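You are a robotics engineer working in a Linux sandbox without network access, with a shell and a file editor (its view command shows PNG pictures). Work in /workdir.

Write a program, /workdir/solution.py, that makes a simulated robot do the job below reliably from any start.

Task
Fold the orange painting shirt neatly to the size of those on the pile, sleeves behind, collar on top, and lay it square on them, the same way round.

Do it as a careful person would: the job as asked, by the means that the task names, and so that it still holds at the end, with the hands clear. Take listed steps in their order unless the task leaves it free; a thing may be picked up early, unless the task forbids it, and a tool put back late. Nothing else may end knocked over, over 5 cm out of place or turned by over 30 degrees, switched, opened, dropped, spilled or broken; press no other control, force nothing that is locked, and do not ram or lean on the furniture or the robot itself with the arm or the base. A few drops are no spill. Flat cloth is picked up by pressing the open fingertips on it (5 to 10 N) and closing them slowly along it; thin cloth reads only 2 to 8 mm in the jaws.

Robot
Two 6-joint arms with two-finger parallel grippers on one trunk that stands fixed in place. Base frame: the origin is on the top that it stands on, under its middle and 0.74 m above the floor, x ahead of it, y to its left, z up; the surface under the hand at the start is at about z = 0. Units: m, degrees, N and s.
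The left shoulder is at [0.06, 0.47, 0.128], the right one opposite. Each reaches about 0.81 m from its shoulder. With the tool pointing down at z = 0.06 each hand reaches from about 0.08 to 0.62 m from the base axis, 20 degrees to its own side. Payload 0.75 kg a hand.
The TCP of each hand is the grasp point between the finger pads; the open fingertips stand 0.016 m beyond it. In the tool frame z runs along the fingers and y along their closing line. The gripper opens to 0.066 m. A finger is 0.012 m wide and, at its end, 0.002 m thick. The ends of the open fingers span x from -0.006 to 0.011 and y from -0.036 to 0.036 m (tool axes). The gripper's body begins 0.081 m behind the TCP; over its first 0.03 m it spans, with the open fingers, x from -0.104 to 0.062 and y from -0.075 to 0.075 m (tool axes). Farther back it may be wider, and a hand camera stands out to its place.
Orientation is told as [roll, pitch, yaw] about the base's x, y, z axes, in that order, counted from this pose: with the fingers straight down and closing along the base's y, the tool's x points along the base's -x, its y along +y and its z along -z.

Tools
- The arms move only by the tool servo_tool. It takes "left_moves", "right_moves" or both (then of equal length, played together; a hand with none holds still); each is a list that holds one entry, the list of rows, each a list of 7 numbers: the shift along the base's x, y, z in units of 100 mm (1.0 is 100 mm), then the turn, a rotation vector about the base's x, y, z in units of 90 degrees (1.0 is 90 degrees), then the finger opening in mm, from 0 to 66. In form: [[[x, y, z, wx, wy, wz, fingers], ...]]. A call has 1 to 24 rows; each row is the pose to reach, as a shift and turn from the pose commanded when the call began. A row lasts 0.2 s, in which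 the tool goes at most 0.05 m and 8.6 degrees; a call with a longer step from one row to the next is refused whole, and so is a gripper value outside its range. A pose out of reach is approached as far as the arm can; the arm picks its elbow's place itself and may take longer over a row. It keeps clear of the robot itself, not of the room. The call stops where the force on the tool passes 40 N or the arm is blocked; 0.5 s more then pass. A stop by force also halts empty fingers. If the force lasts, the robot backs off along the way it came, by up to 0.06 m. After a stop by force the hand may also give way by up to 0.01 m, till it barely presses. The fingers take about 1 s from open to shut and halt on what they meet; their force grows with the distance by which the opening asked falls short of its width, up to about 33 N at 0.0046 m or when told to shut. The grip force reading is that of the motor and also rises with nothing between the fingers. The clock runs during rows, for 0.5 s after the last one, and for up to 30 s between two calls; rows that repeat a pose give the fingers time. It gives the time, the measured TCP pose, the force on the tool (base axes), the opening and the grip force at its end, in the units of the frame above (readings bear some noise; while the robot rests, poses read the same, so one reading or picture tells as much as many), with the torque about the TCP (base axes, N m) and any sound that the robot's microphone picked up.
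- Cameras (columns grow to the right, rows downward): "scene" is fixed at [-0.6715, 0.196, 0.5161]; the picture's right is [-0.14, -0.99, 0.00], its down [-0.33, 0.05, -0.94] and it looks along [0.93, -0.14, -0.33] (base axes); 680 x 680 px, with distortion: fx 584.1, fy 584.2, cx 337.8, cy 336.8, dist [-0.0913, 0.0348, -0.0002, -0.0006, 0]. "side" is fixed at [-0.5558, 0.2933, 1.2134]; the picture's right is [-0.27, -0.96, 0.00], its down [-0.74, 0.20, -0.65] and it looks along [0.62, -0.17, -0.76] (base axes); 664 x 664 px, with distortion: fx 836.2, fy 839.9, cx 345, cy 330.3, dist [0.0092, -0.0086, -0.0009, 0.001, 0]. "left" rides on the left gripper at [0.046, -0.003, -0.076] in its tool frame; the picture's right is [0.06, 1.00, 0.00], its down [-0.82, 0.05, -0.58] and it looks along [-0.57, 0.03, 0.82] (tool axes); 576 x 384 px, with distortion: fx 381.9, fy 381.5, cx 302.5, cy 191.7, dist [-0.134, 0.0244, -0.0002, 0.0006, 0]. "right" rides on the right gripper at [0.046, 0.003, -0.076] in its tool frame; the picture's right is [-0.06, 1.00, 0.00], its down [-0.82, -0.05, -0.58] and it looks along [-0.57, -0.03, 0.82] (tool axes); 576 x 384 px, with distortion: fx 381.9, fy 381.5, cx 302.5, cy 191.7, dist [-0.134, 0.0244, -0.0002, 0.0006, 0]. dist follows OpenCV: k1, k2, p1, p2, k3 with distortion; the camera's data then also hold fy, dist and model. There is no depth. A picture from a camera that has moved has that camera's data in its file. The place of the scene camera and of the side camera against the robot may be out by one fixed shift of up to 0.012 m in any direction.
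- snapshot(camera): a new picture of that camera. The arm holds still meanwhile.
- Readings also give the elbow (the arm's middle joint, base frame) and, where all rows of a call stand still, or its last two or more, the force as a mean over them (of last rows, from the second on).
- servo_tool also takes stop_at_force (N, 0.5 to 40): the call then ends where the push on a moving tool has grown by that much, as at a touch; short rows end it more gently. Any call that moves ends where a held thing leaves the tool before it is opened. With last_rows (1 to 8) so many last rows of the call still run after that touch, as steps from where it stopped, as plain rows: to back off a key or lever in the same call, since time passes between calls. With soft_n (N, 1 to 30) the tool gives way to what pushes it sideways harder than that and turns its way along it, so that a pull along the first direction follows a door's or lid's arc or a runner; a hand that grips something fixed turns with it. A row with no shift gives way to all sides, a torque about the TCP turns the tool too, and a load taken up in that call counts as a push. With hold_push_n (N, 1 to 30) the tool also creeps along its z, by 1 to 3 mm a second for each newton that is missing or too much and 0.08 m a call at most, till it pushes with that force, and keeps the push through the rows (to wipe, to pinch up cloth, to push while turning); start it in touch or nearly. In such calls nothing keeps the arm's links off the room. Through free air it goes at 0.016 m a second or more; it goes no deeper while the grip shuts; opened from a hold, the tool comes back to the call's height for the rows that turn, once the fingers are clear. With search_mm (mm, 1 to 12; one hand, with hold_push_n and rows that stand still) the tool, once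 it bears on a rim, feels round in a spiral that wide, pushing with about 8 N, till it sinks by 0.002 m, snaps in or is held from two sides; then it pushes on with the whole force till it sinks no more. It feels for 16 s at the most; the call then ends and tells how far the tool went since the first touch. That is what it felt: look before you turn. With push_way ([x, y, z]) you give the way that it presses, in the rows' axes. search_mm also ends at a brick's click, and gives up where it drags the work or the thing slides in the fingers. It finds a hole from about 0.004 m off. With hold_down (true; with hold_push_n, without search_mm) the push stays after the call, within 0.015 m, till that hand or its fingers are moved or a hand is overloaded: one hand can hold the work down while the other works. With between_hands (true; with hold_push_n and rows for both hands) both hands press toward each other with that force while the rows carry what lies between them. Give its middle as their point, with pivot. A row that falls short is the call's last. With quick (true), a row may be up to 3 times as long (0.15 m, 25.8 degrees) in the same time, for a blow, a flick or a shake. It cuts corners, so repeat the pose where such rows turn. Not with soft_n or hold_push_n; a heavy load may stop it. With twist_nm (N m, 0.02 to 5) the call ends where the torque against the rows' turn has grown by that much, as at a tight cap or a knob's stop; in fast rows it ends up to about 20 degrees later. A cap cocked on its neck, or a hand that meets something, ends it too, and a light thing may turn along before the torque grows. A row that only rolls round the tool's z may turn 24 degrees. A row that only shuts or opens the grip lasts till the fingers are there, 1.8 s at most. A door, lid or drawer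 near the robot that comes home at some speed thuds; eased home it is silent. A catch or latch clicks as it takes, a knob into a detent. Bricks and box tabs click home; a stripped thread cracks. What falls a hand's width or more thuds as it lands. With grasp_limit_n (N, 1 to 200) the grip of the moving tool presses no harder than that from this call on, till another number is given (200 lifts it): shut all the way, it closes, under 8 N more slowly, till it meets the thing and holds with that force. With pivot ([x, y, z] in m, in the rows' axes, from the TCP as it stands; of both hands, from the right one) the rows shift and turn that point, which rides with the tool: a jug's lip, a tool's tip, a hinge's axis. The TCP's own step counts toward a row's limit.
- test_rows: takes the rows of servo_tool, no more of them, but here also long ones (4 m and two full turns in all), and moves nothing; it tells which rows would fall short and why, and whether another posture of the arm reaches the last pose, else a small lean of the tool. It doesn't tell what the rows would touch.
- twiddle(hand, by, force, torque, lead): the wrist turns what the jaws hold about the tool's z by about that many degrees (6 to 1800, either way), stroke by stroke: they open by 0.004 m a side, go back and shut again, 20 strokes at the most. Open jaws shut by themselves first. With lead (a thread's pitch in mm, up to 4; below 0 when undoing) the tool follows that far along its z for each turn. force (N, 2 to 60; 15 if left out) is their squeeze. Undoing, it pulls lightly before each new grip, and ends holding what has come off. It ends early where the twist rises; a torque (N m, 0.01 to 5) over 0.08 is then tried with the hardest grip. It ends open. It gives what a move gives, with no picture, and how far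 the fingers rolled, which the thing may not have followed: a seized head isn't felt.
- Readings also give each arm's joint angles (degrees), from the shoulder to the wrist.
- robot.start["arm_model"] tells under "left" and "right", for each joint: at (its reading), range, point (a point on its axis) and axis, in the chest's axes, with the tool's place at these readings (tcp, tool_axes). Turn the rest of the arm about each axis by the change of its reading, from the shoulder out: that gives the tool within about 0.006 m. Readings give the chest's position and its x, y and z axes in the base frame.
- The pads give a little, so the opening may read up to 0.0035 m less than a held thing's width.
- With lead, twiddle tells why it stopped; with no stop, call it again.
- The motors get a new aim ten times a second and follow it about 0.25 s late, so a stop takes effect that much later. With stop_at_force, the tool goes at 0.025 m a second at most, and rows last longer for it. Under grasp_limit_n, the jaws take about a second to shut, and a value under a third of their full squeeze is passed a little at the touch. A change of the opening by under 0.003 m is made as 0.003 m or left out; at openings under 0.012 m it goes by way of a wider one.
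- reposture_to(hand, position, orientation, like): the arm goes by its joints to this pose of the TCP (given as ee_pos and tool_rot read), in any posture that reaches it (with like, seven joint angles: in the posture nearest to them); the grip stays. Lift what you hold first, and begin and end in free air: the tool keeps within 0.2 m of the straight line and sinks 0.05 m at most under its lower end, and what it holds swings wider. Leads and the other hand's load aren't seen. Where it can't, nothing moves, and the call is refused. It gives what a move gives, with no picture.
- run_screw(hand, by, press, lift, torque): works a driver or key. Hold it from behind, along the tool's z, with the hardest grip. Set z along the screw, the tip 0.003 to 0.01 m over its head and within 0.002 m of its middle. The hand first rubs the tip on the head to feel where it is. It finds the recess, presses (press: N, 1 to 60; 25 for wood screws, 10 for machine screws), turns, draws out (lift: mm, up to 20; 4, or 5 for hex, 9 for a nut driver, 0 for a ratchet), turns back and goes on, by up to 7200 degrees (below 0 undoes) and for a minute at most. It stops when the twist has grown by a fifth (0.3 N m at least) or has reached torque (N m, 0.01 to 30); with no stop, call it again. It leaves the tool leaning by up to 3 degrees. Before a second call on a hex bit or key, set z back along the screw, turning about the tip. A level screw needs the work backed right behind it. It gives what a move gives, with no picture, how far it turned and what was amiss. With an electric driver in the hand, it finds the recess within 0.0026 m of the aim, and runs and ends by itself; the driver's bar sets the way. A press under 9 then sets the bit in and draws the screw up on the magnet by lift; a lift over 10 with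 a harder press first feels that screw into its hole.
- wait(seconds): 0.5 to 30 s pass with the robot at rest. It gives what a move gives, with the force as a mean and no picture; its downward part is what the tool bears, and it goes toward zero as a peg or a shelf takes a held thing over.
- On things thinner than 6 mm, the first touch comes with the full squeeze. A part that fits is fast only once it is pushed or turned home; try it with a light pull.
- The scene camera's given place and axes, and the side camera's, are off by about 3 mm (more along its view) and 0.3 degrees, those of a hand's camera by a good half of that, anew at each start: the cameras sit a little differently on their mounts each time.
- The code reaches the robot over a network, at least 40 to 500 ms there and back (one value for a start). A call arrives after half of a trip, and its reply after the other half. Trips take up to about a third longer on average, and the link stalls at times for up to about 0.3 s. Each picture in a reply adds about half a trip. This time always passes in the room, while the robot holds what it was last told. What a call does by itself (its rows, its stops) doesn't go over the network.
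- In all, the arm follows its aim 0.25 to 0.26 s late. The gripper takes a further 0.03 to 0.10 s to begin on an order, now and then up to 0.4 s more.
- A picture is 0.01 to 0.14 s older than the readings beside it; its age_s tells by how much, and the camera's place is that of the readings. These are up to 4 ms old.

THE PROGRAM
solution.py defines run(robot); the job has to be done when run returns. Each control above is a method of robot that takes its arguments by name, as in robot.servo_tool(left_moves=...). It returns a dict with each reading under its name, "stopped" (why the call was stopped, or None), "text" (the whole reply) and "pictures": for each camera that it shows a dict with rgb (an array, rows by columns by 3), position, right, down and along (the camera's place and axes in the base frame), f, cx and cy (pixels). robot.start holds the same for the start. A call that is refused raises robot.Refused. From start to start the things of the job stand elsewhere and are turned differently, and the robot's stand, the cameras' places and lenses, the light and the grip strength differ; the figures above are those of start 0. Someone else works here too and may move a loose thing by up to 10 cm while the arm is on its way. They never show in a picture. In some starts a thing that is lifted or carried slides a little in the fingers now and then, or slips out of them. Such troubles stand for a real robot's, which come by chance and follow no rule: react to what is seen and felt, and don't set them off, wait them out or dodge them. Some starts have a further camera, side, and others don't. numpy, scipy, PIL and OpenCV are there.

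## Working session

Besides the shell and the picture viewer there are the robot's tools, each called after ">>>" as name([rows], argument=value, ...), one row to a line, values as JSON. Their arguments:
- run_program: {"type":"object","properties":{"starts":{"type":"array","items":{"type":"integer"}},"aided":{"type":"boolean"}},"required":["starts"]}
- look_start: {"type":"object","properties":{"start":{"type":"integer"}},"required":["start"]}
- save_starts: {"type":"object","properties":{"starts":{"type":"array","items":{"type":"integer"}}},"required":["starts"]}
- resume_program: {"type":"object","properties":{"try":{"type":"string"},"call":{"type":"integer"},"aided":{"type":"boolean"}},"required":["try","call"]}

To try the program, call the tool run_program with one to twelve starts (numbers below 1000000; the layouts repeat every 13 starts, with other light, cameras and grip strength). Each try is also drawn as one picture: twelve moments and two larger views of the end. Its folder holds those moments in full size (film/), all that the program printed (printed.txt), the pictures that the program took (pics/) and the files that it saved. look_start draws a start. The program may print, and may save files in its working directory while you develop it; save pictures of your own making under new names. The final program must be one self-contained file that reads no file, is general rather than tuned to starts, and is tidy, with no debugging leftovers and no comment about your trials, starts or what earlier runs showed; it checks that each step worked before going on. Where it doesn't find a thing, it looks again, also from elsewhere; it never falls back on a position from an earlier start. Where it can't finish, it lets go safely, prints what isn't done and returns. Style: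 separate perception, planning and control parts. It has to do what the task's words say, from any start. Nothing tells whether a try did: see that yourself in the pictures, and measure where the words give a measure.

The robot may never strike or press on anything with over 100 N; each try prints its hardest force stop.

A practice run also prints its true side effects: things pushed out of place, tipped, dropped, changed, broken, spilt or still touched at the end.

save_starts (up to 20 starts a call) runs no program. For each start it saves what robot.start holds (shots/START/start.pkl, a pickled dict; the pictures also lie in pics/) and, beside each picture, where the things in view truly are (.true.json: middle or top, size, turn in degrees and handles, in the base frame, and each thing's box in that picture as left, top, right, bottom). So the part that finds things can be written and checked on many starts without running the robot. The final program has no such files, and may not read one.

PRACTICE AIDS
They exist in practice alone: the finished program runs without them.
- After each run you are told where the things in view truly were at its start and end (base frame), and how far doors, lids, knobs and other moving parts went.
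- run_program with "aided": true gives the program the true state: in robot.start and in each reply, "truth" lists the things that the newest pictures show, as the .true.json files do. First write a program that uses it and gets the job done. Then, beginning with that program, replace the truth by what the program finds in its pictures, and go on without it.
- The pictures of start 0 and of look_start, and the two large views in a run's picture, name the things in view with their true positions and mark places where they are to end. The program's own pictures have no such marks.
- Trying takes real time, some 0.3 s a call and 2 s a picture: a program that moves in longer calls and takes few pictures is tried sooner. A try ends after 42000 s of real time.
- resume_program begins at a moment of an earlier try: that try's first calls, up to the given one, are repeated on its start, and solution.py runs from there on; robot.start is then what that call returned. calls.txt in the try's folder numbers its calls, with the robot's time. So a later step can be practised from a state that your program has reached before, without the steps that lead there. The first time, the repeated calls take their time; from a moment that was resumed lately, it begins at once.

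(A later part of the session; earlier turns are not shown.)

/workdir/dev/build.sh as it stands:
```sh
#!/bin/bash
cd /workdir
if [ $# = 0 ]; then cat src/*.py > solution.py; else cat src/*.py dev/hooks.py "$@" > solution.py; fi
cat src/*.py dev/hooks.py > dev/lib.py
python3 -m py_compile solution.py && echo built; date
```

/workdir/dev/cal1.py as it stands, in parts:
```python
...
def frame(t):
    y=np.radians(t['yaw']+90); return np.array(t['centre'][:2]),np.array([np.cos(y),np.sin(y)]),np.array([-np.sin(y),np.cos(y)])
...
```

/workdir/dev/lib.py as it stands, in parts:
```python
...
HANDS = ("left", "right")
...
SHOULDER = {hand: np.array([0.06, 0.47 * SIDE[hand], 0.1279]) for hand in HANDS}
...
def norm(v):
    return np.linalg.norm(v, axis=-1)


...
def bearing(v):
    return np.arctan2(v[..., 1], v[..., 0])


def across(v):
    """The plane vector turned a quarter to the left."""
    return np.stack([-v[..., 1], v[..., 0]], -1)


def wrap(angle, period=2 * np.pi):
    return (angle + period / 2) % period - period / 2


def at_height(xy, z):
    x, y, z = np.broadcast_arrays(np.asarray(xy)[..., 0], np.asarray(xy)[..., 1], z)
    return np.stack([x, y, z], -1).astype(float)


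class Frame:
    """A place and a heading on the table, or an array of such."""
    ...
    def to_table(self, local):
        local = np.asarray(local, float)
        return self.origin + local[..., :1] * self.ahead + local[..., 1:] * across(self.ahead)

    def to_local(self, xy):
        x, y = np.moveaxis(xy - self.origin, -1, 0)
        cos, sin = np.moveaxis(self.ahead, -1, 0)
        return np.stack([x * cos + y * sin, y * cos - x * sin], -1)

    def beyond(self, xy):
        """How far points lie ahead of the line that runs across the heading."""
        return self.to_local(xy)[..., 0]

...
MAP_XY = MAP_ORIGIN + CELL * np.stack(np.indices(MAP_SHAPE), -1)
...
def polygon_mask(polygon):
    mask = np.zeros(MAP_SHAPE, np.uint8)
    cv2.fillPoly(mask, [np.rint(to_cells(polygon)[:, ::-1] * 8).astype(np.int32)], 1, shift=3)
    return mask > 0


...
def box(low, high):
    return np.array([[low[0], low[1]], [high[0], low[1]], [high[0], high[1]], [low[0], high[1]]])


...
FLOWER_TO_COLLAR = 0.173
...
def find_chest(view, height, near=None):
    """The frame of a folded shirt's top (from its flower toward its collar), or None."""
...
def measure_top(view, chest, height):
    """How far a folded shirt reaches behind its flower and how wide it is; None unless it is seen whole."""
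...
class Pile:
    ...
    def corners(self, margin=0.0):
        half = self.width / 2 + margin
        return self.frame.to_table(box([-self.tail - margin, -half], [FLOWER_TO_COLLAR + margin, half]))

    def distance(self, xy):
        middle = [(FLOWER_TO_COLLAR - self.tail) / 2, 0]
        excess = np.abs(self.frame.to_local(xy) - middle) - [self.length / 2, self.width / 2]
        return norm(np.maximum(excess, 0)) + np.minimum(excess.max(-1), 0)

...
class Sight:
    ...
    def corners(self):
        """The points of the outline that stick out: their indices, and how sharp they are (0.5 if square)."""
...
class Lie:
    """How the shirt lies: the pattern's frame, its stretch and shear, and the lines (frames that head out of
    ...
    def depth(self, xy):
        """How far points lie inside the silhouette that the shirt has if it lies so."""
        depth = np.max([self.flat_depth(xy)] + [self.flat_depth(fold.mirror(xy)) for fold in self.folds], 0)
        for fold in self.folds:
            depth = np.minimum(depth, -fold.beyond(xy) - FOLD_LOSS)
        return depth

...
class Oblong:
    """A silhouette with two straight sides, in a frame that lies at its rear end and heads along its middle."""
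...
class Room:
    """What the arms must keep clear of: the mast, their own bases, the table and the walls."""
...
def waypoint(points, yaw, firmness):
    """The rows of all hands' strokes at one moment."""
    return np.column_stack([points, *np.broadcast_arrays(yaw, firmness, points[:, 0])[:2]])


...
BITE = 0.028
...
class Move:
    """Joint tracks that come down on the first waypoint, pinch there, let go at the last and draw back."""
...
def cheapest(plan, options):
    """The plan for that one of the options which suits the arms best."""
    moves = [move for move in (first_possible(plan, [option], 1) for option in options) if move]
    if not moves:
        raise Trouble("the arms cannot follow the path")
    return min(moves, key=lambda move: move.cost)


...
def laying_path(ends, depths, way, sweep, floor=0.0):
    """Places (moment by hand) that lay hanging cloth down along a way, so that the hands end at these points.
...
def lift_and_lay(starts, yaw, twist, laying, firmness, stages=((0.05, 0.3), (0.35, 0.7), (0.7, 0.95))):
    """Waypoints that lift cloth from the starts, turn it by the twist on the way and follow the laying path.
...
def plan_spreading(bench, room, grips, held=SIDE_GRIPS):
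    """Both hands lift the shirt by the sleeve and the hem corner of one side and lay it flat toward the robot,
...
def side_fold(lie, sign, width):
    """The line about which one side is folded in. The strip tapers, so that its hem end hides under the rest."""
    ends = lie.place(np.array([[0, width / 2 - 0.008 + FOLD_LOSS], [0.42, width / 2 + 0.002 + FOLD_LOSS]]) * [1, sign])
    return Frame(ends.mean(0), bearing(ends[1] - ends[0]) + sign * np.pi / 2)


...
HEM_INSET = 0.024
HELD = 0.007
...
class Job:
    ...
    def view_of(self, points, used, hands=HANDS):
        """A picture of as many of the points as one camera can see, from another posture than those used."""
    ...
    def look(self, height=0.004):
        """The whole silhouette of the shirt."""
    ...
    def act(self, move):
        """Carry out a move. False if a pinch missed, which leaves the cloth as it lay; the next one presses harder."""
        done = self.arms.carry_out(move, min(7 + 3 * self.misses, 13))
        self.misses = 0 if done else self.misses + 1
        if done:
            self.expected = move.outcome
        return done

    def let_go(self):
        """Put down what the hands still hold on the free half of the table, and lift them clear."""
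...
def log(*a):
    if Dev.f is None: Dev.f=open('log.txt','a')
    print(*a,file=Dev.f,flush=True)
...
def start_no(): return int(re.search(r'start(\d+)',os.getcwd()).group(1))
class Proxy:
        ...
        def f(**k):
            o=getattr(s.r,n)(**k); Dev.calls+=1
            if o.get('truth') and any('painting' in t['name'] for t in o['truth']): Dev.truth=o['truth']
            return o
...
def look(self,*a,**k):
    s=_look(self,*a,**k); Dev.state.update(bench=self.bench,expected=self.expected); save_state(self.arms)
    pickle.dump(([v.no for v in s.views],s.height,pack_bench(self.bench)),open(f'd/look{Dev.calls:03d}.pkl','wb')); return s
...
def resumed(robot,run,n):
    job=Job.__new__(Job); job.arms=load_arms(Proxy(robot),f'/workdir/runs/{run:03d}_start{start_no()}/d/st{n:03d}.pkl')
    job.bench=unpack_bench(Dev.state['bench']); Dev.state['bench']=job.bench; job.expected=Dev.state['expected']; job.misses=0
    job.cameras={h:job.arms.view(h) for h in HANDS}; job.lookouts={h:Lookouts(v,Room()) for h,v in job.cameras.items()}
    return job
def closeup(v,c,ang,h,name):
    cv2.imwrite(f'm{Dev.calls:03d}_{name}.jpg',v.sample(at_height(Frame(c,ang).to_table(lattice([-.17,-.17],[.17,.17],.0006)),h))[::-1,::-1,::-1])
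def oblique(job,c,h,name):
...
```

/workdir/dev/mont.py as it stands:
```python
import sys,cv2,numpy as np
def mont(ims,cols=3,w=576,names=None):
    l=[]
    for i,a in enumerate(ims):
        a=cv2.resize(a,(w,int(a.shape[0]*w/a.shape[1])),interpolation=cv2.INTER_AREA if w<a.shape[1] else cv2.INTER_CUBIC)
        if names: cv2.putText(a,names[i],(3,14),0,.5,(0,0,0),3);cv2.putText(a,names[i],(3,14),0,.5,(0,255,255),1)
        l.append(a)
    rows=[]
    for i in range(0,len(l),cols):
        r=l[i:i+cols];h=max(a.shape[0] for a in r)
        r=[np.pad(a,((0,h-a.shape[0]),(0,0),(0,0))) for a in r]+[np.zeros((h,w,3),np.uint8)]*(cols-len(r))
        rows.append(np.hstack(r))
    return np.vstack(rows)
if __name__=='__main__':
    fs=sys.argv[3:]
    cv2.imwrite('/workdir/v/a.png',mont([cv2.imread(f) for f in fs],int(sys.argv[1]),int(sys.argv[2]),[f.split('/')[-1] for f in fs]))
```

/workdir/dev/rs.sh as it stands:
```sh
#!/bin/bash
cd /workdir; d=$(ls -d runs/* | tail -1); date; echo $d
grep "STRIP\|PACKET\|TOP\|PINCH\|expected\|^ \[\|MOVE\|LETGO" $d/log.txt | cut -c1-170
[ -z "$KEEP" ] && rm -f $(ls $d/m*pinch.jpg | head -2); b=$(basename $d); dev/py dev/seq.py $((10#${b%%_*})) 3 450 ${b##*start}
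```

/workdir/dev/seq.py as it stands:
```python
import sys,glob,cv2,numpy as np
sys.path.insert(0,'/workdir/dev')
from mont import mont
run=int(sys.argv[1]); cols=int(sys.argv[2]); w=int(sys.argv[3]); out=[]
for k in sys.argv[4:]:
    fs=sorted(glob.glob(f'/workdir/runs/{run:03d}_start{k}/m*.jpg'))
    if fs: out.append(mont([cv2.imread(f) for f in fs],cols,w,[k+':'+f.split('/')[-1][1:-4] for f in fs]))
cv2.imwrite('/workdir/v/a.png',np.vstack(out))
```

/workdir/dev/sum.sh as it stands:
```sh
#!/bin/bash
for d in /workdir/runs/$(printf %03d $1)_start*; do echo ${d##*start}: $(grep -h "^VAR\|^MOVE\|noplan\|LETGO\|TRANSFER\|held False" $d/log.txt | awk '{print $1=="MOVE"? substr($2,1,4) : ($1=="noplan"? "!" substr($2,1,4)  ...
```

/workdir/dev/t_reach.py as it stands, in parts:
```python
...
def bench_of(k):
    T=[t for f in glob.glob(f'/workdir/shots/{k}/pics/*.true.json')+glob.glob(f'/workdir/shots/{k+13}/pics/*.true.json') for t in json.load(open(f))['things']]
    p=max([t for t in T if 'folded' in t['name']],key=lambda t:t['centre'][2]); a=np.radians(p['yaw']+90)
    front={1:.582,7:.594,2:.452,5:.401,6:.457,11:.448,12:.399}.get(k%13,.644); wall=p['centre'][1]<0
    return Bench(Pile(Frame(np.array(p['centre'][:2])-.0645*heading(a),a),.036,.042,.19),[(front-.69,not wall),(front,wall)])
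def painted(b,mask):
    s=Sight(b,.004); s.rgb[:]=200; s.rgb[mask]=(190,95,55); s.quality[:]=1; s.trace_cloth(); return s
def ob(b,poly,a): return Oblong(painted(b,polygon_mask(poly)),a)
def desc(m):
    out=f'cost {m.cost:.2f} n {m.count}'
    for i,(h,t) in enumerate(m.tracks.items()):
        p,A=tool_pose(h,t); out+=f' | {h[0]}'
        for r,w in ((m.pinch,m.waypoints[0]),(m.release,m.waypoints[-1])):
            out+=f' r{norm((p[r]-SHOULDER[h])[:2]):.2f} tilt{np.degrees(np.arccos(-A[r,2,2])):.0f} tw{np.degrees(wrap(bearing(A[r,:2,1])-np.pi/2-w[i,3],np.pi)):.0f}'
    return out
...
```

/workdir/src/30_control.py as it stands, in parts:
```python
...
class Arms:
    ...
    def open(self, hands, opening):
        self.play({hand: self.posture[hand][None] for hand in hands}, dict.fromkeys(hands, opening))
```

View /workdir/runs/015_start19/film.png

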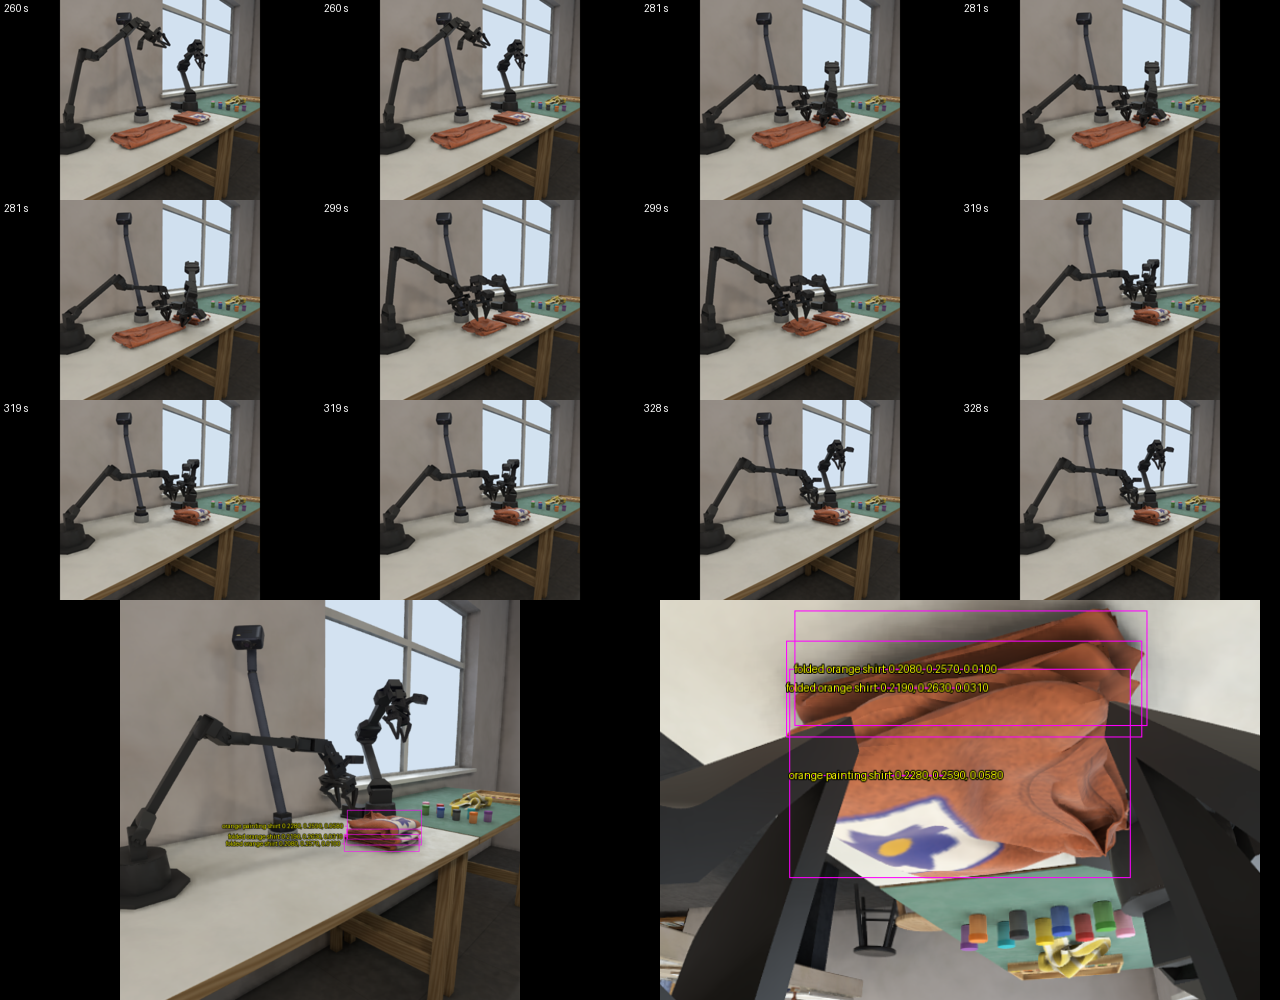

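```bash
cd /workdir && for r in 010 011 012 013; do echo == $r; grep "STRIP\|PACKET\|TOP\|PINCH\|^ \[\|MOVE\|LETGO" runs/${r}_start19/log.txt | cut -c1-150; grep " view " runs/${r}_start19/log.txt | awk '{print $1,$NF}' | tr '\n' ' '; ls runs/${r}_start19/m*.jpg | xargs -n1 basename | tr '\n' ' '; echo; done; cat > /tmp/t.py <<'EOF'
from ld import *
fs=[f for r in (10,11,12,13) for f in sorted(glob.glob(f'/workdir/runs/{r:03d}_start19/m*.jpg')) if 'pinch' not in f and '_ob' not in f]
cv2.imwrite('/workdir/v/a.png',mont([cv2.imread(f) for f in fs],5,330,[f.split('/')[-2][:3]+f.split('/')[-1][4:-4] for f in fs]))
EOF
dev/py /tmp/t.py
```

```text
== 010
STRIP [0.2123 0.115 ] -90.34110781763398 0.43150000000000066 0.19179171301439626
MOVE half_fold 0.19 24 from [[0.28, 0.099, 0.0], [0.144, 0.102, 0.0]] to [[0.279, -0.038, 0.022], [0.143, -0.04, 0.022]] (7,)
#138 t=280.6 PINCH l [0.2795 0.0946 0.0057] aim [0.2801 0.0986 0.004 ] F [0.9, -1.2, 7.8] w 4.2 5.1 
#138 t=280.6 PINCH r [0.1469 0.1048 0.0085] aim [0.1443 0.1024 0.004 ] F [-0.4, 2.3, 8.6] w 3.5 10.5 
PACKET [[-0.0057 -0.0088]
 [ 0.2532 -0.0015]] -88.732218344348 0.2590000000000005 0.19639333837109002
MOVE stacking 0.11 35 from [[0.126, -0.09, 0.008], [0.29, -0.086, 0.008]] to [[0.164, 0.183, 0.063], [0.155, 0.331, 0.063]] (7,)
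#151 t=304.5 PINCH r [ 0.1247 -0.0895  0.0061] aim [ 0.1259 -0.09    0.012 ] F [0.3, -0.8, 9.4] w 3.5 28.1 
#151 t=304.5 PINCH l [ 0.2901 -0.0924  0.0073] aim [ 0.2903 -0.0864  0.012 ] F [-0.1, 1.4, 9.6] w 4.2 27.8 
TOP None
#128 left #129 right #131 left #133 right #139 left #140 right #144 left #146 left #152 right #153 left #157 left #159 left #161 right m139_pinch.jpg m140_pinch.jpg m146_packet.jpg m152_pinch.jpg m153_pinch.jpg m157_piled.jpg m159_piled_ob.jpg m161_piled_ob.jpg 
== 011
STRIP [0.212  0.1141] -90.29025235898524 0.43050000000000066 0.19187221537430443
MOVE half_fold 0.1 25 from [[0.28, 0.099, 0.0], [0.144, 0.102, 0.0]] to [[0.279, -0.105, 0.022], [0.143, -0.108, 0.022]] (7,)
#138 t=280.3 PINCH l [0.2791 0.0949 0.0056] aim [0.2798 0.0988 0.004 ] F [-1.2, 1.5, 8.9] w 4.2 4.7 
#138 t=280.3 PINCH r [0.1467 0.105  0.0084] aim [0.144  0.1025 0.004 ] F [-0.7, -1.4, 8.5] w 2.6 28.6 
PACKET [[ 0.04   -0.0087]
 [ 0.2705 -0.0089]] -90.3423552010162 0.23050000000000048 0.19731884948681022
MOVE stacking 0.18 33 from [[0.126, 0.056, 0.004], [0.28, 0.058, 0.004]] to [[0.334, 0.191, 0.063], [0.325, 0.345, 0.063]] (7,)
#151 t=304.3 PINCH r [0.1261 0.057  0.0114] aim [0.1263 0.0557 0.008 ] F [0.7, 2.0, 8.5] w 4.8 28.3 
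#151 t=304.3 PINCH l [0.2796 0.0544 0.0095] aim [0.2796 0.0577 0.008 ] F [-0.3, 1.5, 8.4] w 7.0 28.2 
TOP (array([0.0142, 0.0054]), np.float64(-0.24727618125141682), (np.float64(0.09199999999999997), np.float64(0.21)))
#128 left #129 right #131 left #133 right #139 left #140 right #144 left #146 left #152 right #153 left #157 left #159 left #161 right m146_packet.jpg m152_pinch.jpg m153_pinch.jpg m157_piled.jpg m159_piled_ob.jpg m161_piled_ob.jpg 
== 012
STRIP [0.212  0.1142] -90.30309413310108 0.43050000000000066 0.19171519782784058
MOVE half_fold 0.11 26 from [[0.28, 0.099, 0.0], [0.144, 0.105, 0.0]] to [[0.279, -0.087, 0.022], [0.143, -0.091, 0.022]] (7,)
#138 t=280.6 PINCH l [0.2795 0.0949 0.0057] aim [0.2798 0.0988 0.004 ] F [1.1, -1.1, 8.4] w 2.9 10.0 
#138 t=280.6 PINCH r [0.1467 0.1071 0.0081] aim [0.1441 0.1046 0.004 ] F [-1.0, -2.2, 11.1] w 2.6 28.6 
PACKET [[ 0.0217 -0.0154]
 [ 0.2361 -0.0079]] -88.29253594442997 0.21450000000000047 0.1994335921667906
MOVE stacking 0.63 35 from [[0.128, -0.092, 0.004], [0.276, -0.094, 0.004]] to [[0.153, 0.184, 0.063], [0.145, 0.331, 0.063]] (7,)
#151 t=309.1 PINCH r [ 0.127  -0.0904  0.0081] aim [ 0.1283 -0.0916  0.008 ] F [0.6, 1.4, 9.4] w 6.4 7.3 
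#151 t=309.1 PINCH l [ 0.2782 -0.0969  0.0108] aim [ 0.2758 -0.0942  0.008 ] F [0.9, -2.5, 7.6] w 5.4 18.8 
TOP (array([ 0.0063, -0.0004]), np.float64(5.899346779343881), (np.float64(0.049999999999999926), np.float64(0.194)))
#128 left #129 right #131 left #133 right #139 left #140 right #144 left #146 left #152 right #153 left #157 left #159 left #161 right m146_packet.jpg m152_pinch.jpg m153_pinch.jpg m157_piled.jpg m159_piled_ob.jpg m161_piled_ob.jpg 
== 013
STRIP [0.212  0.1142] -90.3063187944402 0.43050000000000066 0.191809348504377
MOVE half_fold 0.17 25 from [[0.28, 0.099, 0.0], [0.144, 0.103, 0.0]] to [[0.279, -0.059, 0.022], [0.143, -0.061, 0.022]] (7,)
#138 t=277.3 PINCH l [0.2787 0.0951 0.0058] aim [0.2799 0.0988 0.004 ] F [-0.1, 0.6, 8.5] w 2.6 27.8 
#138 t=277.3 PINCH r [0.1465 0.1048 0.0083] aim [0.1441 0.1025 0.004 ] F [-0.8, -2.5, 8.7] w 2.6 28.6 
PACKET [[ 0.0063 -0.0101]
 [ 0.2338 -0.007 ]] -89.52703268153998 0.22750000000000048 0.20032006818520026
MOVE stacking 0.37 34 from [[0.129, -0.082, 0.004], [0.278, -0.08, 0.004]] to [[0.152, 0.183, 0.063], [0.143, 0.331, 0.063]] (7,)
#151 t=305.7 PINCH r [ 0.1283 -0.0817  0.0074] aim [ 0.1293 -0.0817  0.008 ] F [0.3, -1.1, 8.4] w 6.4 12.6 
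#151 t=305.7 PINCH l [ 0.279  -0.0842  0.0113] aim [ 0.2777 -0.0805  0.008 ] F [0.8, -1.4, 7.5] w 6.7 14.0 
TOP (array([0.0124, 0.004 ]), np.float64(1.4421193572524909), (np.float64(0.04399999999999992), np.float64(0.198)))
TOP (array([0.1035, 0.0375]), np.float64(-18.34765836644303), None)
#128 left #129 right #131 left #133 right #139 left #140 right #144 left #146 left #152 right #153 left #157 left #164 left #166 left #168 right m146_packet.jpg m152_pinch.jpg m153_pinch.jpg m157_piled.jpg m164_ironed.jpg m166_ironed_ob.jpg m168_ironed_ob.jpg 
```

View /workdir/v/a.png

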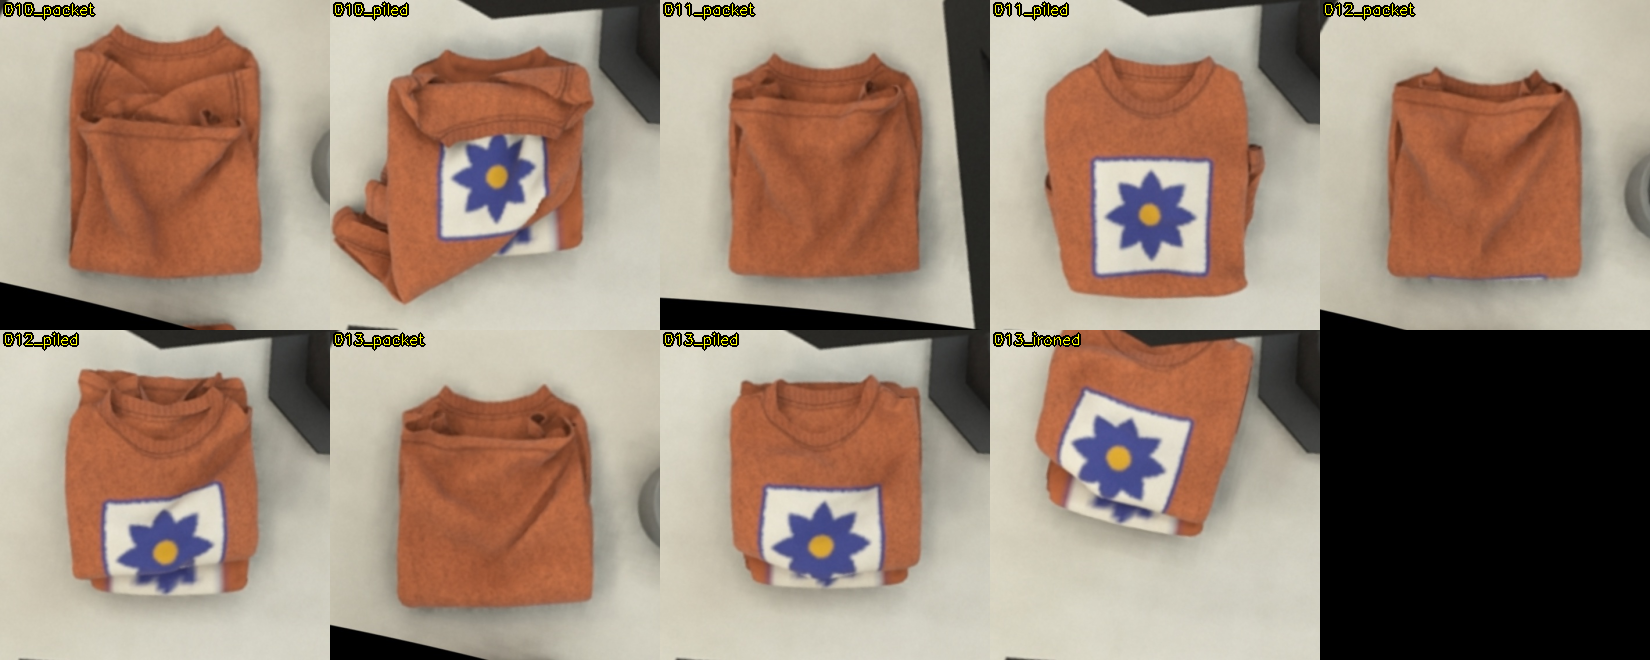

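```bash
cd /workdir && cp -r src /tmp/src_v4 && cat > /tmp/t.py <<'EOF'
from t_reach import *
for k in range(13):
    b=bench_of(k); room=Room(*b.walls)
    m=plan_spreading(b,room,np.array([[.35,.2*b.side],[.33,-.12*b.side]])); o=m.outcome
    f=Frame((o[0]+o[-1])/2,bearing(o[8]-(o[0]+o[-1])/2)); S=SHOULDER[b.stacker][:2]
    tows=np.arange(0,.4,.005); r=np.array([norm(f.to_table([[.41-t,.07],[.41-t,-.07]])-S).min() for t in tows])
    free=[b.pile.distance(f.to_table([[-t,y] for y in np.linspace(-.09,.09,7)])).min() for t in tows]
    print(k,'pile',b.pile.corners().mean(0).round(2),round(np.degrees(wrap(b.pile.frame.angle))),'lay',f.origin.round(2),np.degrees(f.angle).round(),'r',r[0].round(2),'tow for .72/.66/.6',[tows[np.argmax(r<x)].round(2).item() for x in (.72,.66,.6)],'free tow',tows[np.argmax(np.array(free)<0)].round(2))
EOF
dev/py /tmp/t.py; grep " view " runs/011_start19/log.txt | tail -1;  grep " view " runs/013_start19/log.txt | tail -4 | head -2
```

```text
0 pile [ 0.24 -0.16] 7 lay [ 0.24 -0.04] 95.0 r 0.84 tow for .72/.66/.6 [0.12, 0.18, 0.24] free tow 0.02
1 pile [ 0.14 -0.27] -10 lay [ 0.22 -0.1 ] 90.0 r 0.79 tow for .72/.66/.6 [0.07, 0.13, 0.19] free tow 0.07
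2 pile [0.21 0.25] 167 lay [0.22 0.08] -95.0 r 0.79 tow for .72/.66/.6 [0.08, 0.14, 0.2] free tow 0.06
3 pile [ 0.29 -0.3 ] 26 lay [ 0.22 -0.1 ] 90.0 r 0.79 tow for .72/.66/.6 [0.07, 0.13, 0.19] free tow 0.08
4 pile [ 0.28 -0.24] -28 lay [ 0.22 -0.08] 90.0 r 0.81 tow for .72/.66/.6 [0.09, 0.15, 0.21] free tow 0.04
5 pile [0.15 0.25] -146 lay [0.24 0.06] -105.0 r 0.79 tow for .72/.66/.6 [0.08, 0.14, 0.2] free tow 0.07
6 pile [0.22 0.26] -177 lay [0.22 0.1 ] -95.0 r 0.77 tow for .72/.66/.6 [0.06, 0.12, 0.18] free tow 0.06
7 pile [ 0.19 -0.24] 10 lay [ 0.22 -0.06] 90.0 r 0.82 tow for .72/.66/.6 [0.11, 0.17, 0.23] free tow 0.06
8 pile [ 0.28 -0.28] 10 lay [ 0.22 -0.1 ] 90.0 r 0.79 tow for .72/.66/.6 [0.07, 0.13, 0.19] free tow 0.08
9 pile [ 0.28 -0.3 ] -18 lay [ 0.22 -0.12] 90.0 r 0.77 tow for .72/.66/.6 [0.05, 0.11, 0.17] free tow 0.06
10 pile [ 0.21 -0.25] 28 lay [ 0.22 -0.06] 90.0 r 0.82 tow for .72/.66/.6 [0.11, 0.17, 0.23] free tow 0.07
11 pile [0.15 0.21] 167 lay [0.22 0.06] -95.0 r 0.81 tow for .72/.66/.6 [0.1, 0.16, 0.22] free tow 0.04
12 pile [0.1  0.22] -151 lay [0.22 0.06] -95.0 r 0.81 tow for .72/.66/.6 [0.1, 0.16, 0.22] free tow 0.07
#161 view right
#157 view left
#164 view left
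```

```bash
cd /workdir && cat > dev/x5.py <<'EOF'
LIMIT=1e9
RESUME={19:(9,127),16:(9,143),20:(9,132),22:(9,173),23:(9,195),14:(9,221)}
def top_of(job,name,ob=True):
    pile=job.bench.pile; h=pile.height+.025; c=pile.corners().mean(0)
    v=job.view_of(at_height(MAP_XY[polygon_mask(pile.corners(.03))],h),{},[job.bench.stacker]); closeup(v,c,pile.frame.angle,h,name)
    ch=find_chest(v,h,c); log('TOP',ch and (pile.frame.to_local(ch.origin),np.degrees(wrap(ch.angle-pile.frame.angle)),measure_top(v,ch,h)))
    if ob: oblique(job,c,h,name+'_ob')
def abreast(frame,lanes,stations,yaw=np.pi/2):
    return [waypoint(at_height(frame.to_table(np.column_stack([station+0*lanes,lanes])),height),frame.angle+yaw,firmness) for station,height,firmness in stations]
def plan_towing(bench,room,strip):
    lanes=(strip.width/2-.004-HEM_INSET)*np.array([1,-1]); hem,top=strip.ends(lanes)
    tows=np.arange(0,.3,.005)
    reach=norm(strip.frame.to_table(np.column_stack([top,lanes])-tows[:,None,None]*[1,0])-SHOULDER[bench.stacker][:2]).min(1)
    tow=tows[np.argmin(np.maximum(reach,.6))]
    w=abreast(strip.frame,lanes,[(hem+BITE/2,0,3),(hem+.03,.08,1),(hem+.05-tow,.09,1),(hem+.02-tow,bench.pile.height+.026,3)])
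    return cheapest(lambda hands: Move(room,hands,w,BITE+.004,strip.frame.to_table(box([0,-.1],[strip.length-tow,.1])),.022,-.02*strip.frame.ahead,.2),zip(itertools.permutations(HANDS)))
LEN=.23; FH,FS=.12,.045
def plan_collar_fold(bench,room,strip,top):
    """strip: as it lay before the tow; top: its visible part now"""
    lanes=(top.width/2-.024)*np.array([1,-1])
    edge=top.frame.to_table(np.column_stack([top.ends(lanes)[1],lanes])); behind=top.length-top.ends(lanes)[1]+HELD
    home=.02; crease=home+strip.length-LEN-.011; flap=LEN+.011-behind
    w=abreast(strip.frame,lanes,[(strip.frame.beyond(edge)+.03,.06,1),*[(crease+flap-FS,FH,1)]*2,(crease,FH+.01,1),(crease-flap/2,FH,1),(crease-flap+.025,.03,3)])
    w=[waypoint(at_height(edge-BITE/2*top.frame.ahead,0),top.frame.angle+np.pi/2,3)]+w
    return cheapest(lambda hands: Move(room,hands,w,BITE+.004,strip.frame.to_table(box([crease-LEN,-.1],[crease+.01,.1])),.022,-.03*strip.frame.ahead,.2),zip(itertools.permutations(HANDS)))
BACK,SBITE,SIN,FLOOR=.065,.044,.012,.016
def plan_carrying(bench,room,packet):
    pile=bench.pile; signs=np.sign(bench.side*pile.frame.ahead[0])*np.array([1,-1]); lanes=signs*(packet.width/2-SIN)
    grips=packet.frame.to_table(np.column_stack([[packet.length-BACK]*2,lanes]))
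    ends=pile.frame.to_table(np.column_stack([[FLOWER_TO_COLLAR+(packet.length-pile.length)/2-BACK]*2,lanes]))
    laying=laying_path(ends,[packet.length-BACK]*2,pile.frame.ahead,.015,pile.height+FLOOR)
    before,after=wrap(bearing(np.array([grips[0]-grips[1],ends[0]-ends[1]]))-bench.side*np.pi/2)
    w=lift_and_lay(at_height(grips,.004),packet.frame.angle,after-before,laying,.5,((0.05,0.4),(0.15,0.9),(0.45,1),(0.75,1)))
    return Move(room,[bench.folder,bench.stacker],w,SBITE,pile.corners(),.026,.02*signs[:,None]*across(pile.frame.ahead),.2)
def run(robot):
    job=resumed(robot,*RESUME[start_no()]); bench,room=job.bench,job.arms.room
    try:
        sight=job.look(.008); strip=Oblong(sight,bench.side*np.pi/2); log('STRIP',strip.frame.origin,np.degrees(strip.frame.angle),strip.length,strip.width)
        job.act(plan_towing(bench,room,strip)); cp=job.check_pile; job.check_pile=lambda:0
        sight=job.look(.008); top=Oblong(sight,strip.frame.angle); log('STRIP',top.frame.origin,np.degrees(top.frame.angle),top.length,top.width)
        closeup(sight.views[0],top.frame.to_table([.08,0]),top.frame.angle,.015,'towed'); job.check_pile=cp
        job.act(plan_collar_fold(bench,room,strip,top))
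        sight=job.look(.015); packet=Oblong(sight,strip.frame.angle+np.pi); closeup(sight.views[0],packet.frame.to_table([.115,0]),packet.frame.angle,.02,'packet')
        log('PACKET',strip.frame.to_local(packet.frame.to_table([[0,0],[packet.length,0]])),np.degrees(packet.frame.angle),packet.length,packet.width)
        job.act(plan_carrying(bench,room,packet))
        top_of(job,'piled')
    except Trouble: job.let_go()
EOF
dev/build.sh dev/x5.py; cat > /tmp/t.py <<'EOF'
from t_reach import *
exec(open('/workdir/dev/x5.py').read(),lib.__dict__)
for k in range(13):
    b=bench_of(k); room=Room(*b.walls)
    m=plan_spreading(b,room,np.array([[.35,.2*b.side],[.33,-.12*b.side]])); o=m.outcome
    f=Frame((o[0]+o[-1])/2,bearing(o[8]-(o[0]+o[-1])/2)); print(k)
    lie=Lie(f); lie=Lie(f,[side_fold(lie,s,.182) for s in (1,-1)])
    st=Oblong(painted(b,lie.depth(MAP_XY)>0),f.angle)
    try:
        m=lib.plan_towing(b,room,st); tow=st.length-st.frame.beyond(m.outcome).max(); print(f'  tow {tow:.2f}',desc(m))
        top=Oblong(painted(b,(lie.depth(MAP_XY+tow*f.ahead)>0)&(b.pile.distance(MAP_XY)>.02)),f.angle)
        m=lib.plan_collar_fold(b,room,st,top); print('  fold',desc(m))
        m=lib.plan_carrying(b,room,ob(b,m.outcome,f.angle+np.pi)); print('  carry',desc(m))
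    except Trouble as e: print('  ',e)
EOF
dev/py /tmp/t.py
```

```text
built
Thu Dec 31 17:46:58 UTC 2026
0
  tow 0.27 cost 1.22 n 17 | l r0.51 tilt6 tw-0 r0.76 tilt61 tw21 | r r0.51 tilt16 tw0 r0.33 tilt16 tw0
   the arms cannot follow the path
1
  tow 0.21 cost 0.20 n 16 | l r0.56 tilt11 tw-0 r0.75 tilt60 tw-12 | r r0.45 tilt11 tw-0 r0.29 tilt11 tw-0
  fold cost 0.08 n 26 | r r0.58 tilt11 tw0 r0.40 tilt6 tw-0 | l r0.43 tilt16 tw0 r0.60 tilt20 tw1
  carry cost 1.47 n 32 | l r0.58 tilt12 tw-0 r0.67 tilt30 tw-2 | r r0.42 tilt30 tw10 r0.16 tilt43 tw1
2
  tow 0.22 cost 0.14 n 16 | l r0.47 tilt16 tw-0 r0.31 tilt16 tw-0 | r r0.55 tilt8 tw0 r0.75 tilt60 tw13
  fold cost 0.12 n 27 | r r0.41 tilt16 tw-0 r0.57 tilt16 tw-0 | l r0.58 tilt11 tw-0 r0.41 tilt5 tw0
  carry cost 0.08 n 31 | r r0.52 tilt19 tw-0 r0.64 tilt24 tw-0 | l r0.51 tilt11 tw0 r0.17 tilt27 tw0
3
  tow 0.21 cost 0.20 n 16 | l r0.56 tilt11 tw-0 r0.75 tilt60 tw-12 | r r0.45 tilt11 tw-0 r0.29 tilt11 tw-0
  fold cost 0.11 n 26 | r r0.59 tilt22 tw-0 r0.40 tilt6 tw0 | l r0.44 tilt16 tw-0 r0.59 tilt16 tw1
  carry cost 1.04 n 33 | l r0.58 tilt12 tw-0 r0.70 tilt40 tw1 | r r0.42 tilt30 tw10 r0.34 tilt12 tw-0
4
  tow 0.23 cost 0.28 n 17 | l r0.54 tilt7 tw-0 r0.75 tilt59 tw-12 | r r0.46 tilt16 tw0 r0.29 tilt16 tw0
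  fold cost 0.26 n 27 | r r0.58 tilt11 tw0 r0.42 tilt5 tw-0 | l r0.43 tilt16 tw0 r0.58 tilt15 tw0
  carry cost 1.14 n 29 | l r0.56 tilt11 tw-0 r0.72 tilt48 tw-11 | r r0.44 tilt27 tw0 r0.25 tilt11 tw0
5
  tow 0.22 cost 0.12 n 17 | l r0.50 tilt11 tw0 r0.37 tilt11 tw0 | r r0.54 tilt11 tw0 r0.75 tilt60 tw9
  fold cost 0.26 n 27 | r r0.37 tilt26 tw-0 r0.55 tilt16 tw-0 | l r0.57 tilt1 tw0 r0.42 tilt11 tw0
  carry cost 0.40 n 34 | r r0.51 tilt12 tw-0 r0.62 tilt18 tw1 | l r0.55 tilt12 tw0 r0.18 tilt27 tw1
6
  tow 0.20 cost 0.11 n 16 | l r0.45 tilt11 tw-0 r0.31 tilt11 tw-0 | r r0.57 tilt11 tw0 r0.75 tilt60 tw13
  fold cost 0.12 n 26 | r r0.41 tilt16 tw-0 r0.59 tilt16 tw-1 | l r0.58 tilt6 tw-0 r0.39 tilt6 tw0
  carry cost 0.12 n 32 | r r0.53 tilt12 tw-0 r0.64 tilt25 tw1 | l r0.50 tilt11 tw0 r0.16 tilt36 tw0
7
  tow 0.25 cost 0.39 n 17 | l r0.52 tilt3 tw-0 r0.75 tilt59 tw-12 | r r0.48 tilt21 tw0 r0.29 tilt16 tw0
   the arms cannot follow the path
8
  tow 0.21 cost 0.20 n 16 | l r0.56 tilt11 tw-0 r0.75 tilt60 tw-12 | r r0.45 tilt11 tw-0 r0.29 tilt11 tw-0
  fold cost 0.09 n 26 | r r0.59 tilt18 tw-0 r0.40 tilt6 tw-0 | l r0.44 tilt16 tw0 r0.59 tilt16 tw1
  carry cost 1.06 n 32 | l r0.58 tilt12 tw-0 r0.69 tilt38 tw-2 | r r0.43 tilt19 tw-0 r0.31 tilt30 tw-11
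9
  tow 0.19 cost 0.23 n 16 | l r0.58 tilt11 tw-0 r0.75 tilt59 tw-12 | r r0.43 tilt11 tw0 r0.29 tilt11 tw0
  fold cost 0.08 n 26 | r r0.58 tilt11 tw0 r0.38 tilt6 tw-0 | l r0.43 tilt16 tw0 r0.61 tilt18 tw1
  carry cost 1.12 n 30 | l r0.59 tilt14 tw-0 r0.75 tilt59 tw-18 | r r0.41 tilt12 tw-0 r0.25 tilt11 tw-10
10
  tow 0.25 cost 0.39 n 17 | l r0.52 tilt3 tw-0 r0.75 tilt59 tw-12 | r r0.48 tilt21 tw0 r0.29 tilt16 tw0
   the arms cannot follow the path
11
  tow 0.24 cost 0.22 n 17 | l r0.49 tilt21 tw-0 r0.31 tilt16 tw-0 | r r0.53 tilt3 tw0 r0.75 tilt60 tw13
  fold cost 1.29 n 27 | r r0.40 tilt16 tw-0 r0.56 tilt21 tw-0 | l r0.58 tilt8 tw-0 r0.43 tilt6 tw0
  carry cost 0.11 n 30 | r r0.50 tilt26 tw-0 r0.60 tilt12 tw-0 | l r0.53 tilt11 tw0 r0.17 tilt32 tw0
12
  tow 0.24 cost 0.22 n 17 | l r0.49 tilt21 tw-0 r0.31 tilt16 tw-0 | r r0.53 tilt3 tw0 r0.75 tilt60 tw13
   the arms cannot follow the path
```

>>> resume_program(try="009_start19", call=128, aided=true)

```text
start 19: the program ran to its end; ended at 346 s after 38 calls; force stops 0; side effects: none; picture: runs/016_start19/film.png
truly, at the start (base frame, m): orange painting shirt middle [0.215, -0.261, 0.028], its own corners (two of the hem, then the upper outer ends) [[0.28, -0.268, 0.002], [0.238, -0.187, 0.002], [0.204, -0.165, 0.001], [0.272, -0.335, 0.001]], the middle of its top edge [0.113, -0.256, 0.002], 20% lying open; folded orange shirt middle [0.219, 0.263, 0.031], turned 93.0 degrees; orange paint pot middle [0.349, 0.74, 0.024], turned -90.0 degrees; folded orange shirt middle [0.208, 0.257, 0.01], turned 90.0 degrees; black paint pot middle [0.275, 0.74, 0.024], turned -90.0 degrees; blue paint pot middle [0.201, 0.74, 0.024], turned -90.0 degrees; purple paint pot middle [0.386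, 0.81, 0.024], turned -90.0 degrees; teal paint pot middle [0.312, 0.81, 0.024], turned -90.0 degrees; yellow paint pot middle [0.238, 0.81, 0.024], turned -90.0 degrees; green paint pot middle [0.127, 0.74, 0.024], turned -90.0 degrees; red paint pot middle [0.164, 0.81, 0.024], turned -90.0 degrees
truly, at the end (base frame, m): orange painting shirt middle [0.238, 0.259, 0.057], its own corners (two of the hem, then the upper outer ends) [[0.169, 0.233, 0.048], [0.175, 0.312, 0.055], [0.226, 0.25, 0.047], [0.258, 0.236, 0.063]], the middle of its top edge [0.114, 0.247, 0.043], 30% lying open; folded orange shirt middle [0.219, 0.263, 0.031], turned 93.0 degrees; folded orange shirt middle [0.208, 0.257, 0.01], turned 90.0 degrees
```

```bash
cd /workdir && KEEP=1 dev/rs.sh; grep " view " runs/016_start19/log.txt | cut -d' ' -f4- | uniq
```

```text
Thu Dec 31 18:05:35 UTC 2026
runs/016_start19
STRIP [0.2117 0.1142] -90.2467880505912 0.43100000000000066 0.1917816787278075
MOVE towing 0.06 14 from [[0.279, 0.099, 0.0], [0.144, 0.103, 0.0]] to [[0.28, 0.273, 0.063], [0.144, 0.277, 0.063]] (7,)
#138 t=279.7 PINCH l [0.2787 0.095  0.0061] aim [0.2795 0.0989 0.004 ] F [0.0, -0.7, 8.4] w 4.2 3.7 
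#138 t=279.7 PINCH r [0.1467 0.105  0.008 ] aim [0.1437 0.1025 0.004 ] F [-0.1, -3.1, 8.4] w 2.9 28.3 
STRIP [0.2012 0.1468] -92.43054298822948 0.2765000000000005 0.19283948758812647
MOVE collar_fold 0.09 26 from [[0.263, -0.104, 0.0], [0.118, -0.098, 0.0]] to [[0.284, 0.098, 0.03], [0.139, 0.099, 0.03]] (7,)
#146 t=298.4 PINCH r [ 0.2622 -0.1011  0.0055] aim [ 0.2631 -0.1041  0.004 ] F [-0.5, 1.0, 9.3] w 4.5 28.3 
#146 t=298.4 PINCH l [ 0.1182 -0.1013  0.007 ] aim [ 0.1184 -0.0979  0.004 ] F [0.0, -1.0, 12.7] w 2.2 27.7 
PACKET [[ 0.1938  0.0224]
 [-0.0332 -0.0112]] 98.18035939321317 0.22950000000000048 0.16070376240315426
MOVE carrying 0.17 30 from [[0.142, 0.073, 0.004], [0.278, 0.093, 0.004]] to [[0.182, 0.192, 0.065], [0.174, 0.329, 0.065]] (7,)
#157 t=327.3 PINCH r [0.1472 0.0751 0.0095] aim [0.1422 0.0735 0.008 ] F [0.2, -2.9, 8.2] w 8.3 24.4 
#157 t=327.3 PINCH l [0.2761 0.0909 0.0099] aim [0.2775 0.0929 0.008 ] F [-2.5, 1.5, 8.4] w 7.4 12.3 
TOP (array([0.0266, 0.0029]), np.float64(-1.69229680673158), (np.float64(0.08799999999999997), np.float64(0.17400000000000002)))
[[0.15, 0.108, 0.016], [0.253, 0.1, 0.017], [0.2, -0.22, 0.018], [0.242, -0.22, 0.03]] [0.208, -0.304, 0.002] 0.53 0.03
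[[0.15, 0.29, 0.06], [0.253, 0.283, 0.065], [0.181, -0.032, 0.017], [0.223, -0.033, 0.03]] [0.187, -0.117, 0.002] 0.53 0.067
[[0.181, 0.081, 0.009], [0.258, 0.086, 0.01], [0.178, 0.064, 0.013], [0.2, -0.005, 0.015]] [0.198, 0.145, 0.002] 0.3 0.047
[[0.169, 0.233, 0.048], [0.175, 0.312, 0.055], [0.226, 0.25, 0.047], [0.258, 0.236, 0.063]] [0.114, 0.247, 0.043] 0.3 0.086
```

View /workdir/v/a.png

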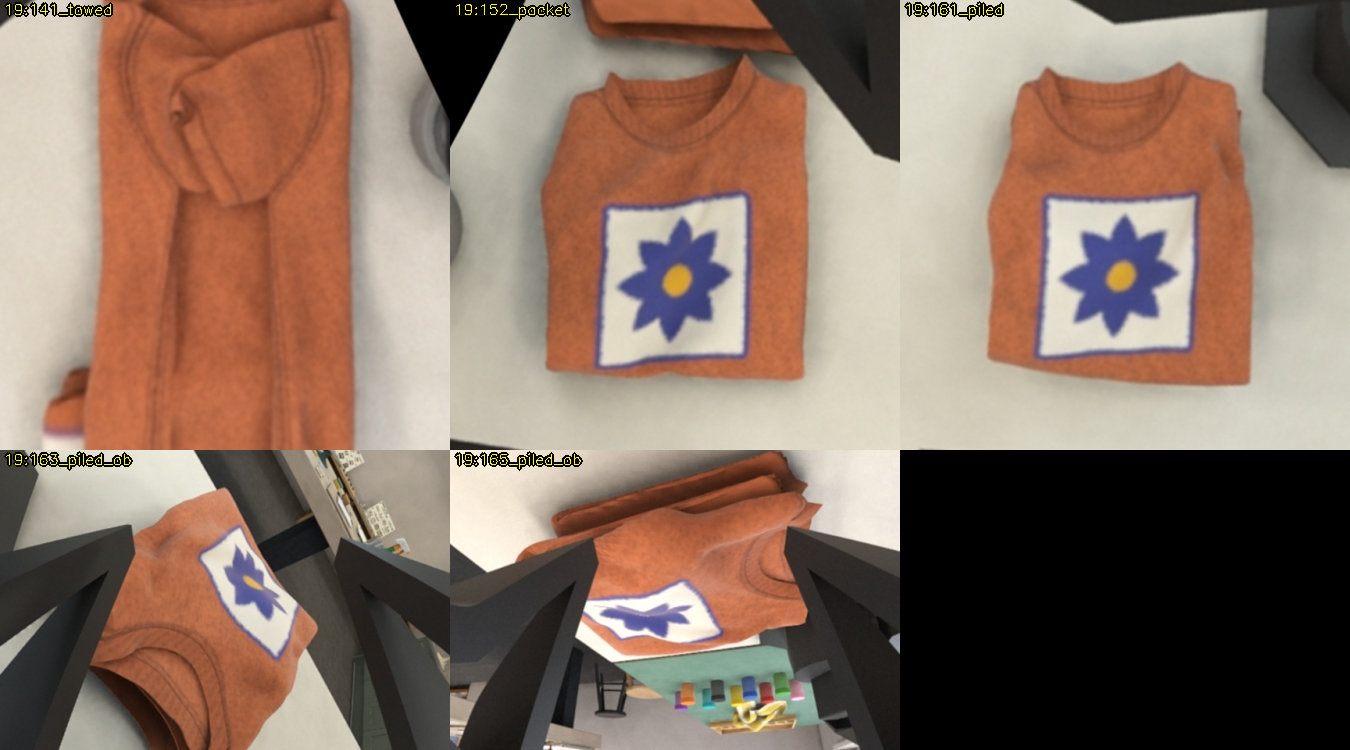

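```bash
cd /workdir; dev/sum.sh 9 | sed 's/iron=[^ ]* rise=[^ ]* half=[^ ]* tr=[^ ]* //' | cut -c1-260; grep -h BENCH runs/009_*/log.txt | sed 's/np.float64//g; s/{.*//' | awk '{for(i=1;i<=NF;i++) if($i ~ /^-?[0-9]+\.[0-9]{6,}$/) $i=sprintf("%.3f",$i); print $2,$3,$(NF-3),$(NF-2),$(NF-1),$NF}'; grep -A1 " view " runs/013_start19/log.txt | grep -v "^--\| tip " | tail -8 | cut -c1-200
```

```text
13: draw draw stre draw draw stre draw stre spre spre spre spre
14: draw draw stre draw stre spre draw draw stre spre spre side side
15: draw draw stre [ a move was cut short (it fell short)] draw draw stre draw stre spre spre spre spre
16: draw draw stre spre spre spre side side half
18: draw draw stre spre spre spre spre spre [ the cloth slipped out of the fingers] draw draw stre
19: draw draw stre spre spre side side half MISS
20: draw draw stre spre spre side side half
21: draw draw stre spre side side half
22: draw draw stre draw draw stre draw stre spre side side half
23: draw draw stre draw draw stre spre spre side side half [TRANSFER collar2] tran [TRANSFER fold]
24: draw draw stre [ a move was cut short (it fell short)] draw draw stre draw stre spre [ a move was cut short (it fell short)] spre spre side
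25: draw draw stre draw draw [ a move was cut short (it fell short)] draw draw stre [ a move was cut short (it fell short)] draw draw stre draw draw stre
-0.049 0.644 6.591 0.037 0.040 0.189
-0.106 0.582 -8.344 0.036 0.042 0.1935
-0.238 0.452 168.261 0.036 0.044 0.195
-0.046 0.644 26.779 0.035 0.041 0.1895
-0.258 0.401 -145.034 0.036 0.042 0.2
-0.240 0.457 -176.594 0.037 0.042 0.196
-0.099 0.594 10.835 0.037 0.041 0.1935
-0.045 0.644 12.617 0.038 0.040 0.197
-0.053 0.636 -18.050 0.034 0.043 0.184
-0.052 0.64 29.724 0.036 0.040 0.1895
-0.244 0.448 168.195 0.035 0.046 0.1905
-0.258 0.399 -150.630 0.035 0.042 0.196
#152 view right
#153 view left
#157 view left
TOP (array([0.0124, 0.004 ]), np.float64(1.4421193572524909), (np.float64(0.04399999999999992), np.float64(0.198)))
#164 view left
TOP (array([0.1035, 0.0375]), np.float64(-18.34765836644303), None)
#166 view left
#168 view right
```

```bash
cd /workdir && dev/py dev/seq.py 9 9 220 13 15 18 21 24 25 && python3 -c "
import cv2; print(cv2.imread('/workdir/v/a.png').shape)"
```

```text
(2420, 1980, 3)
```

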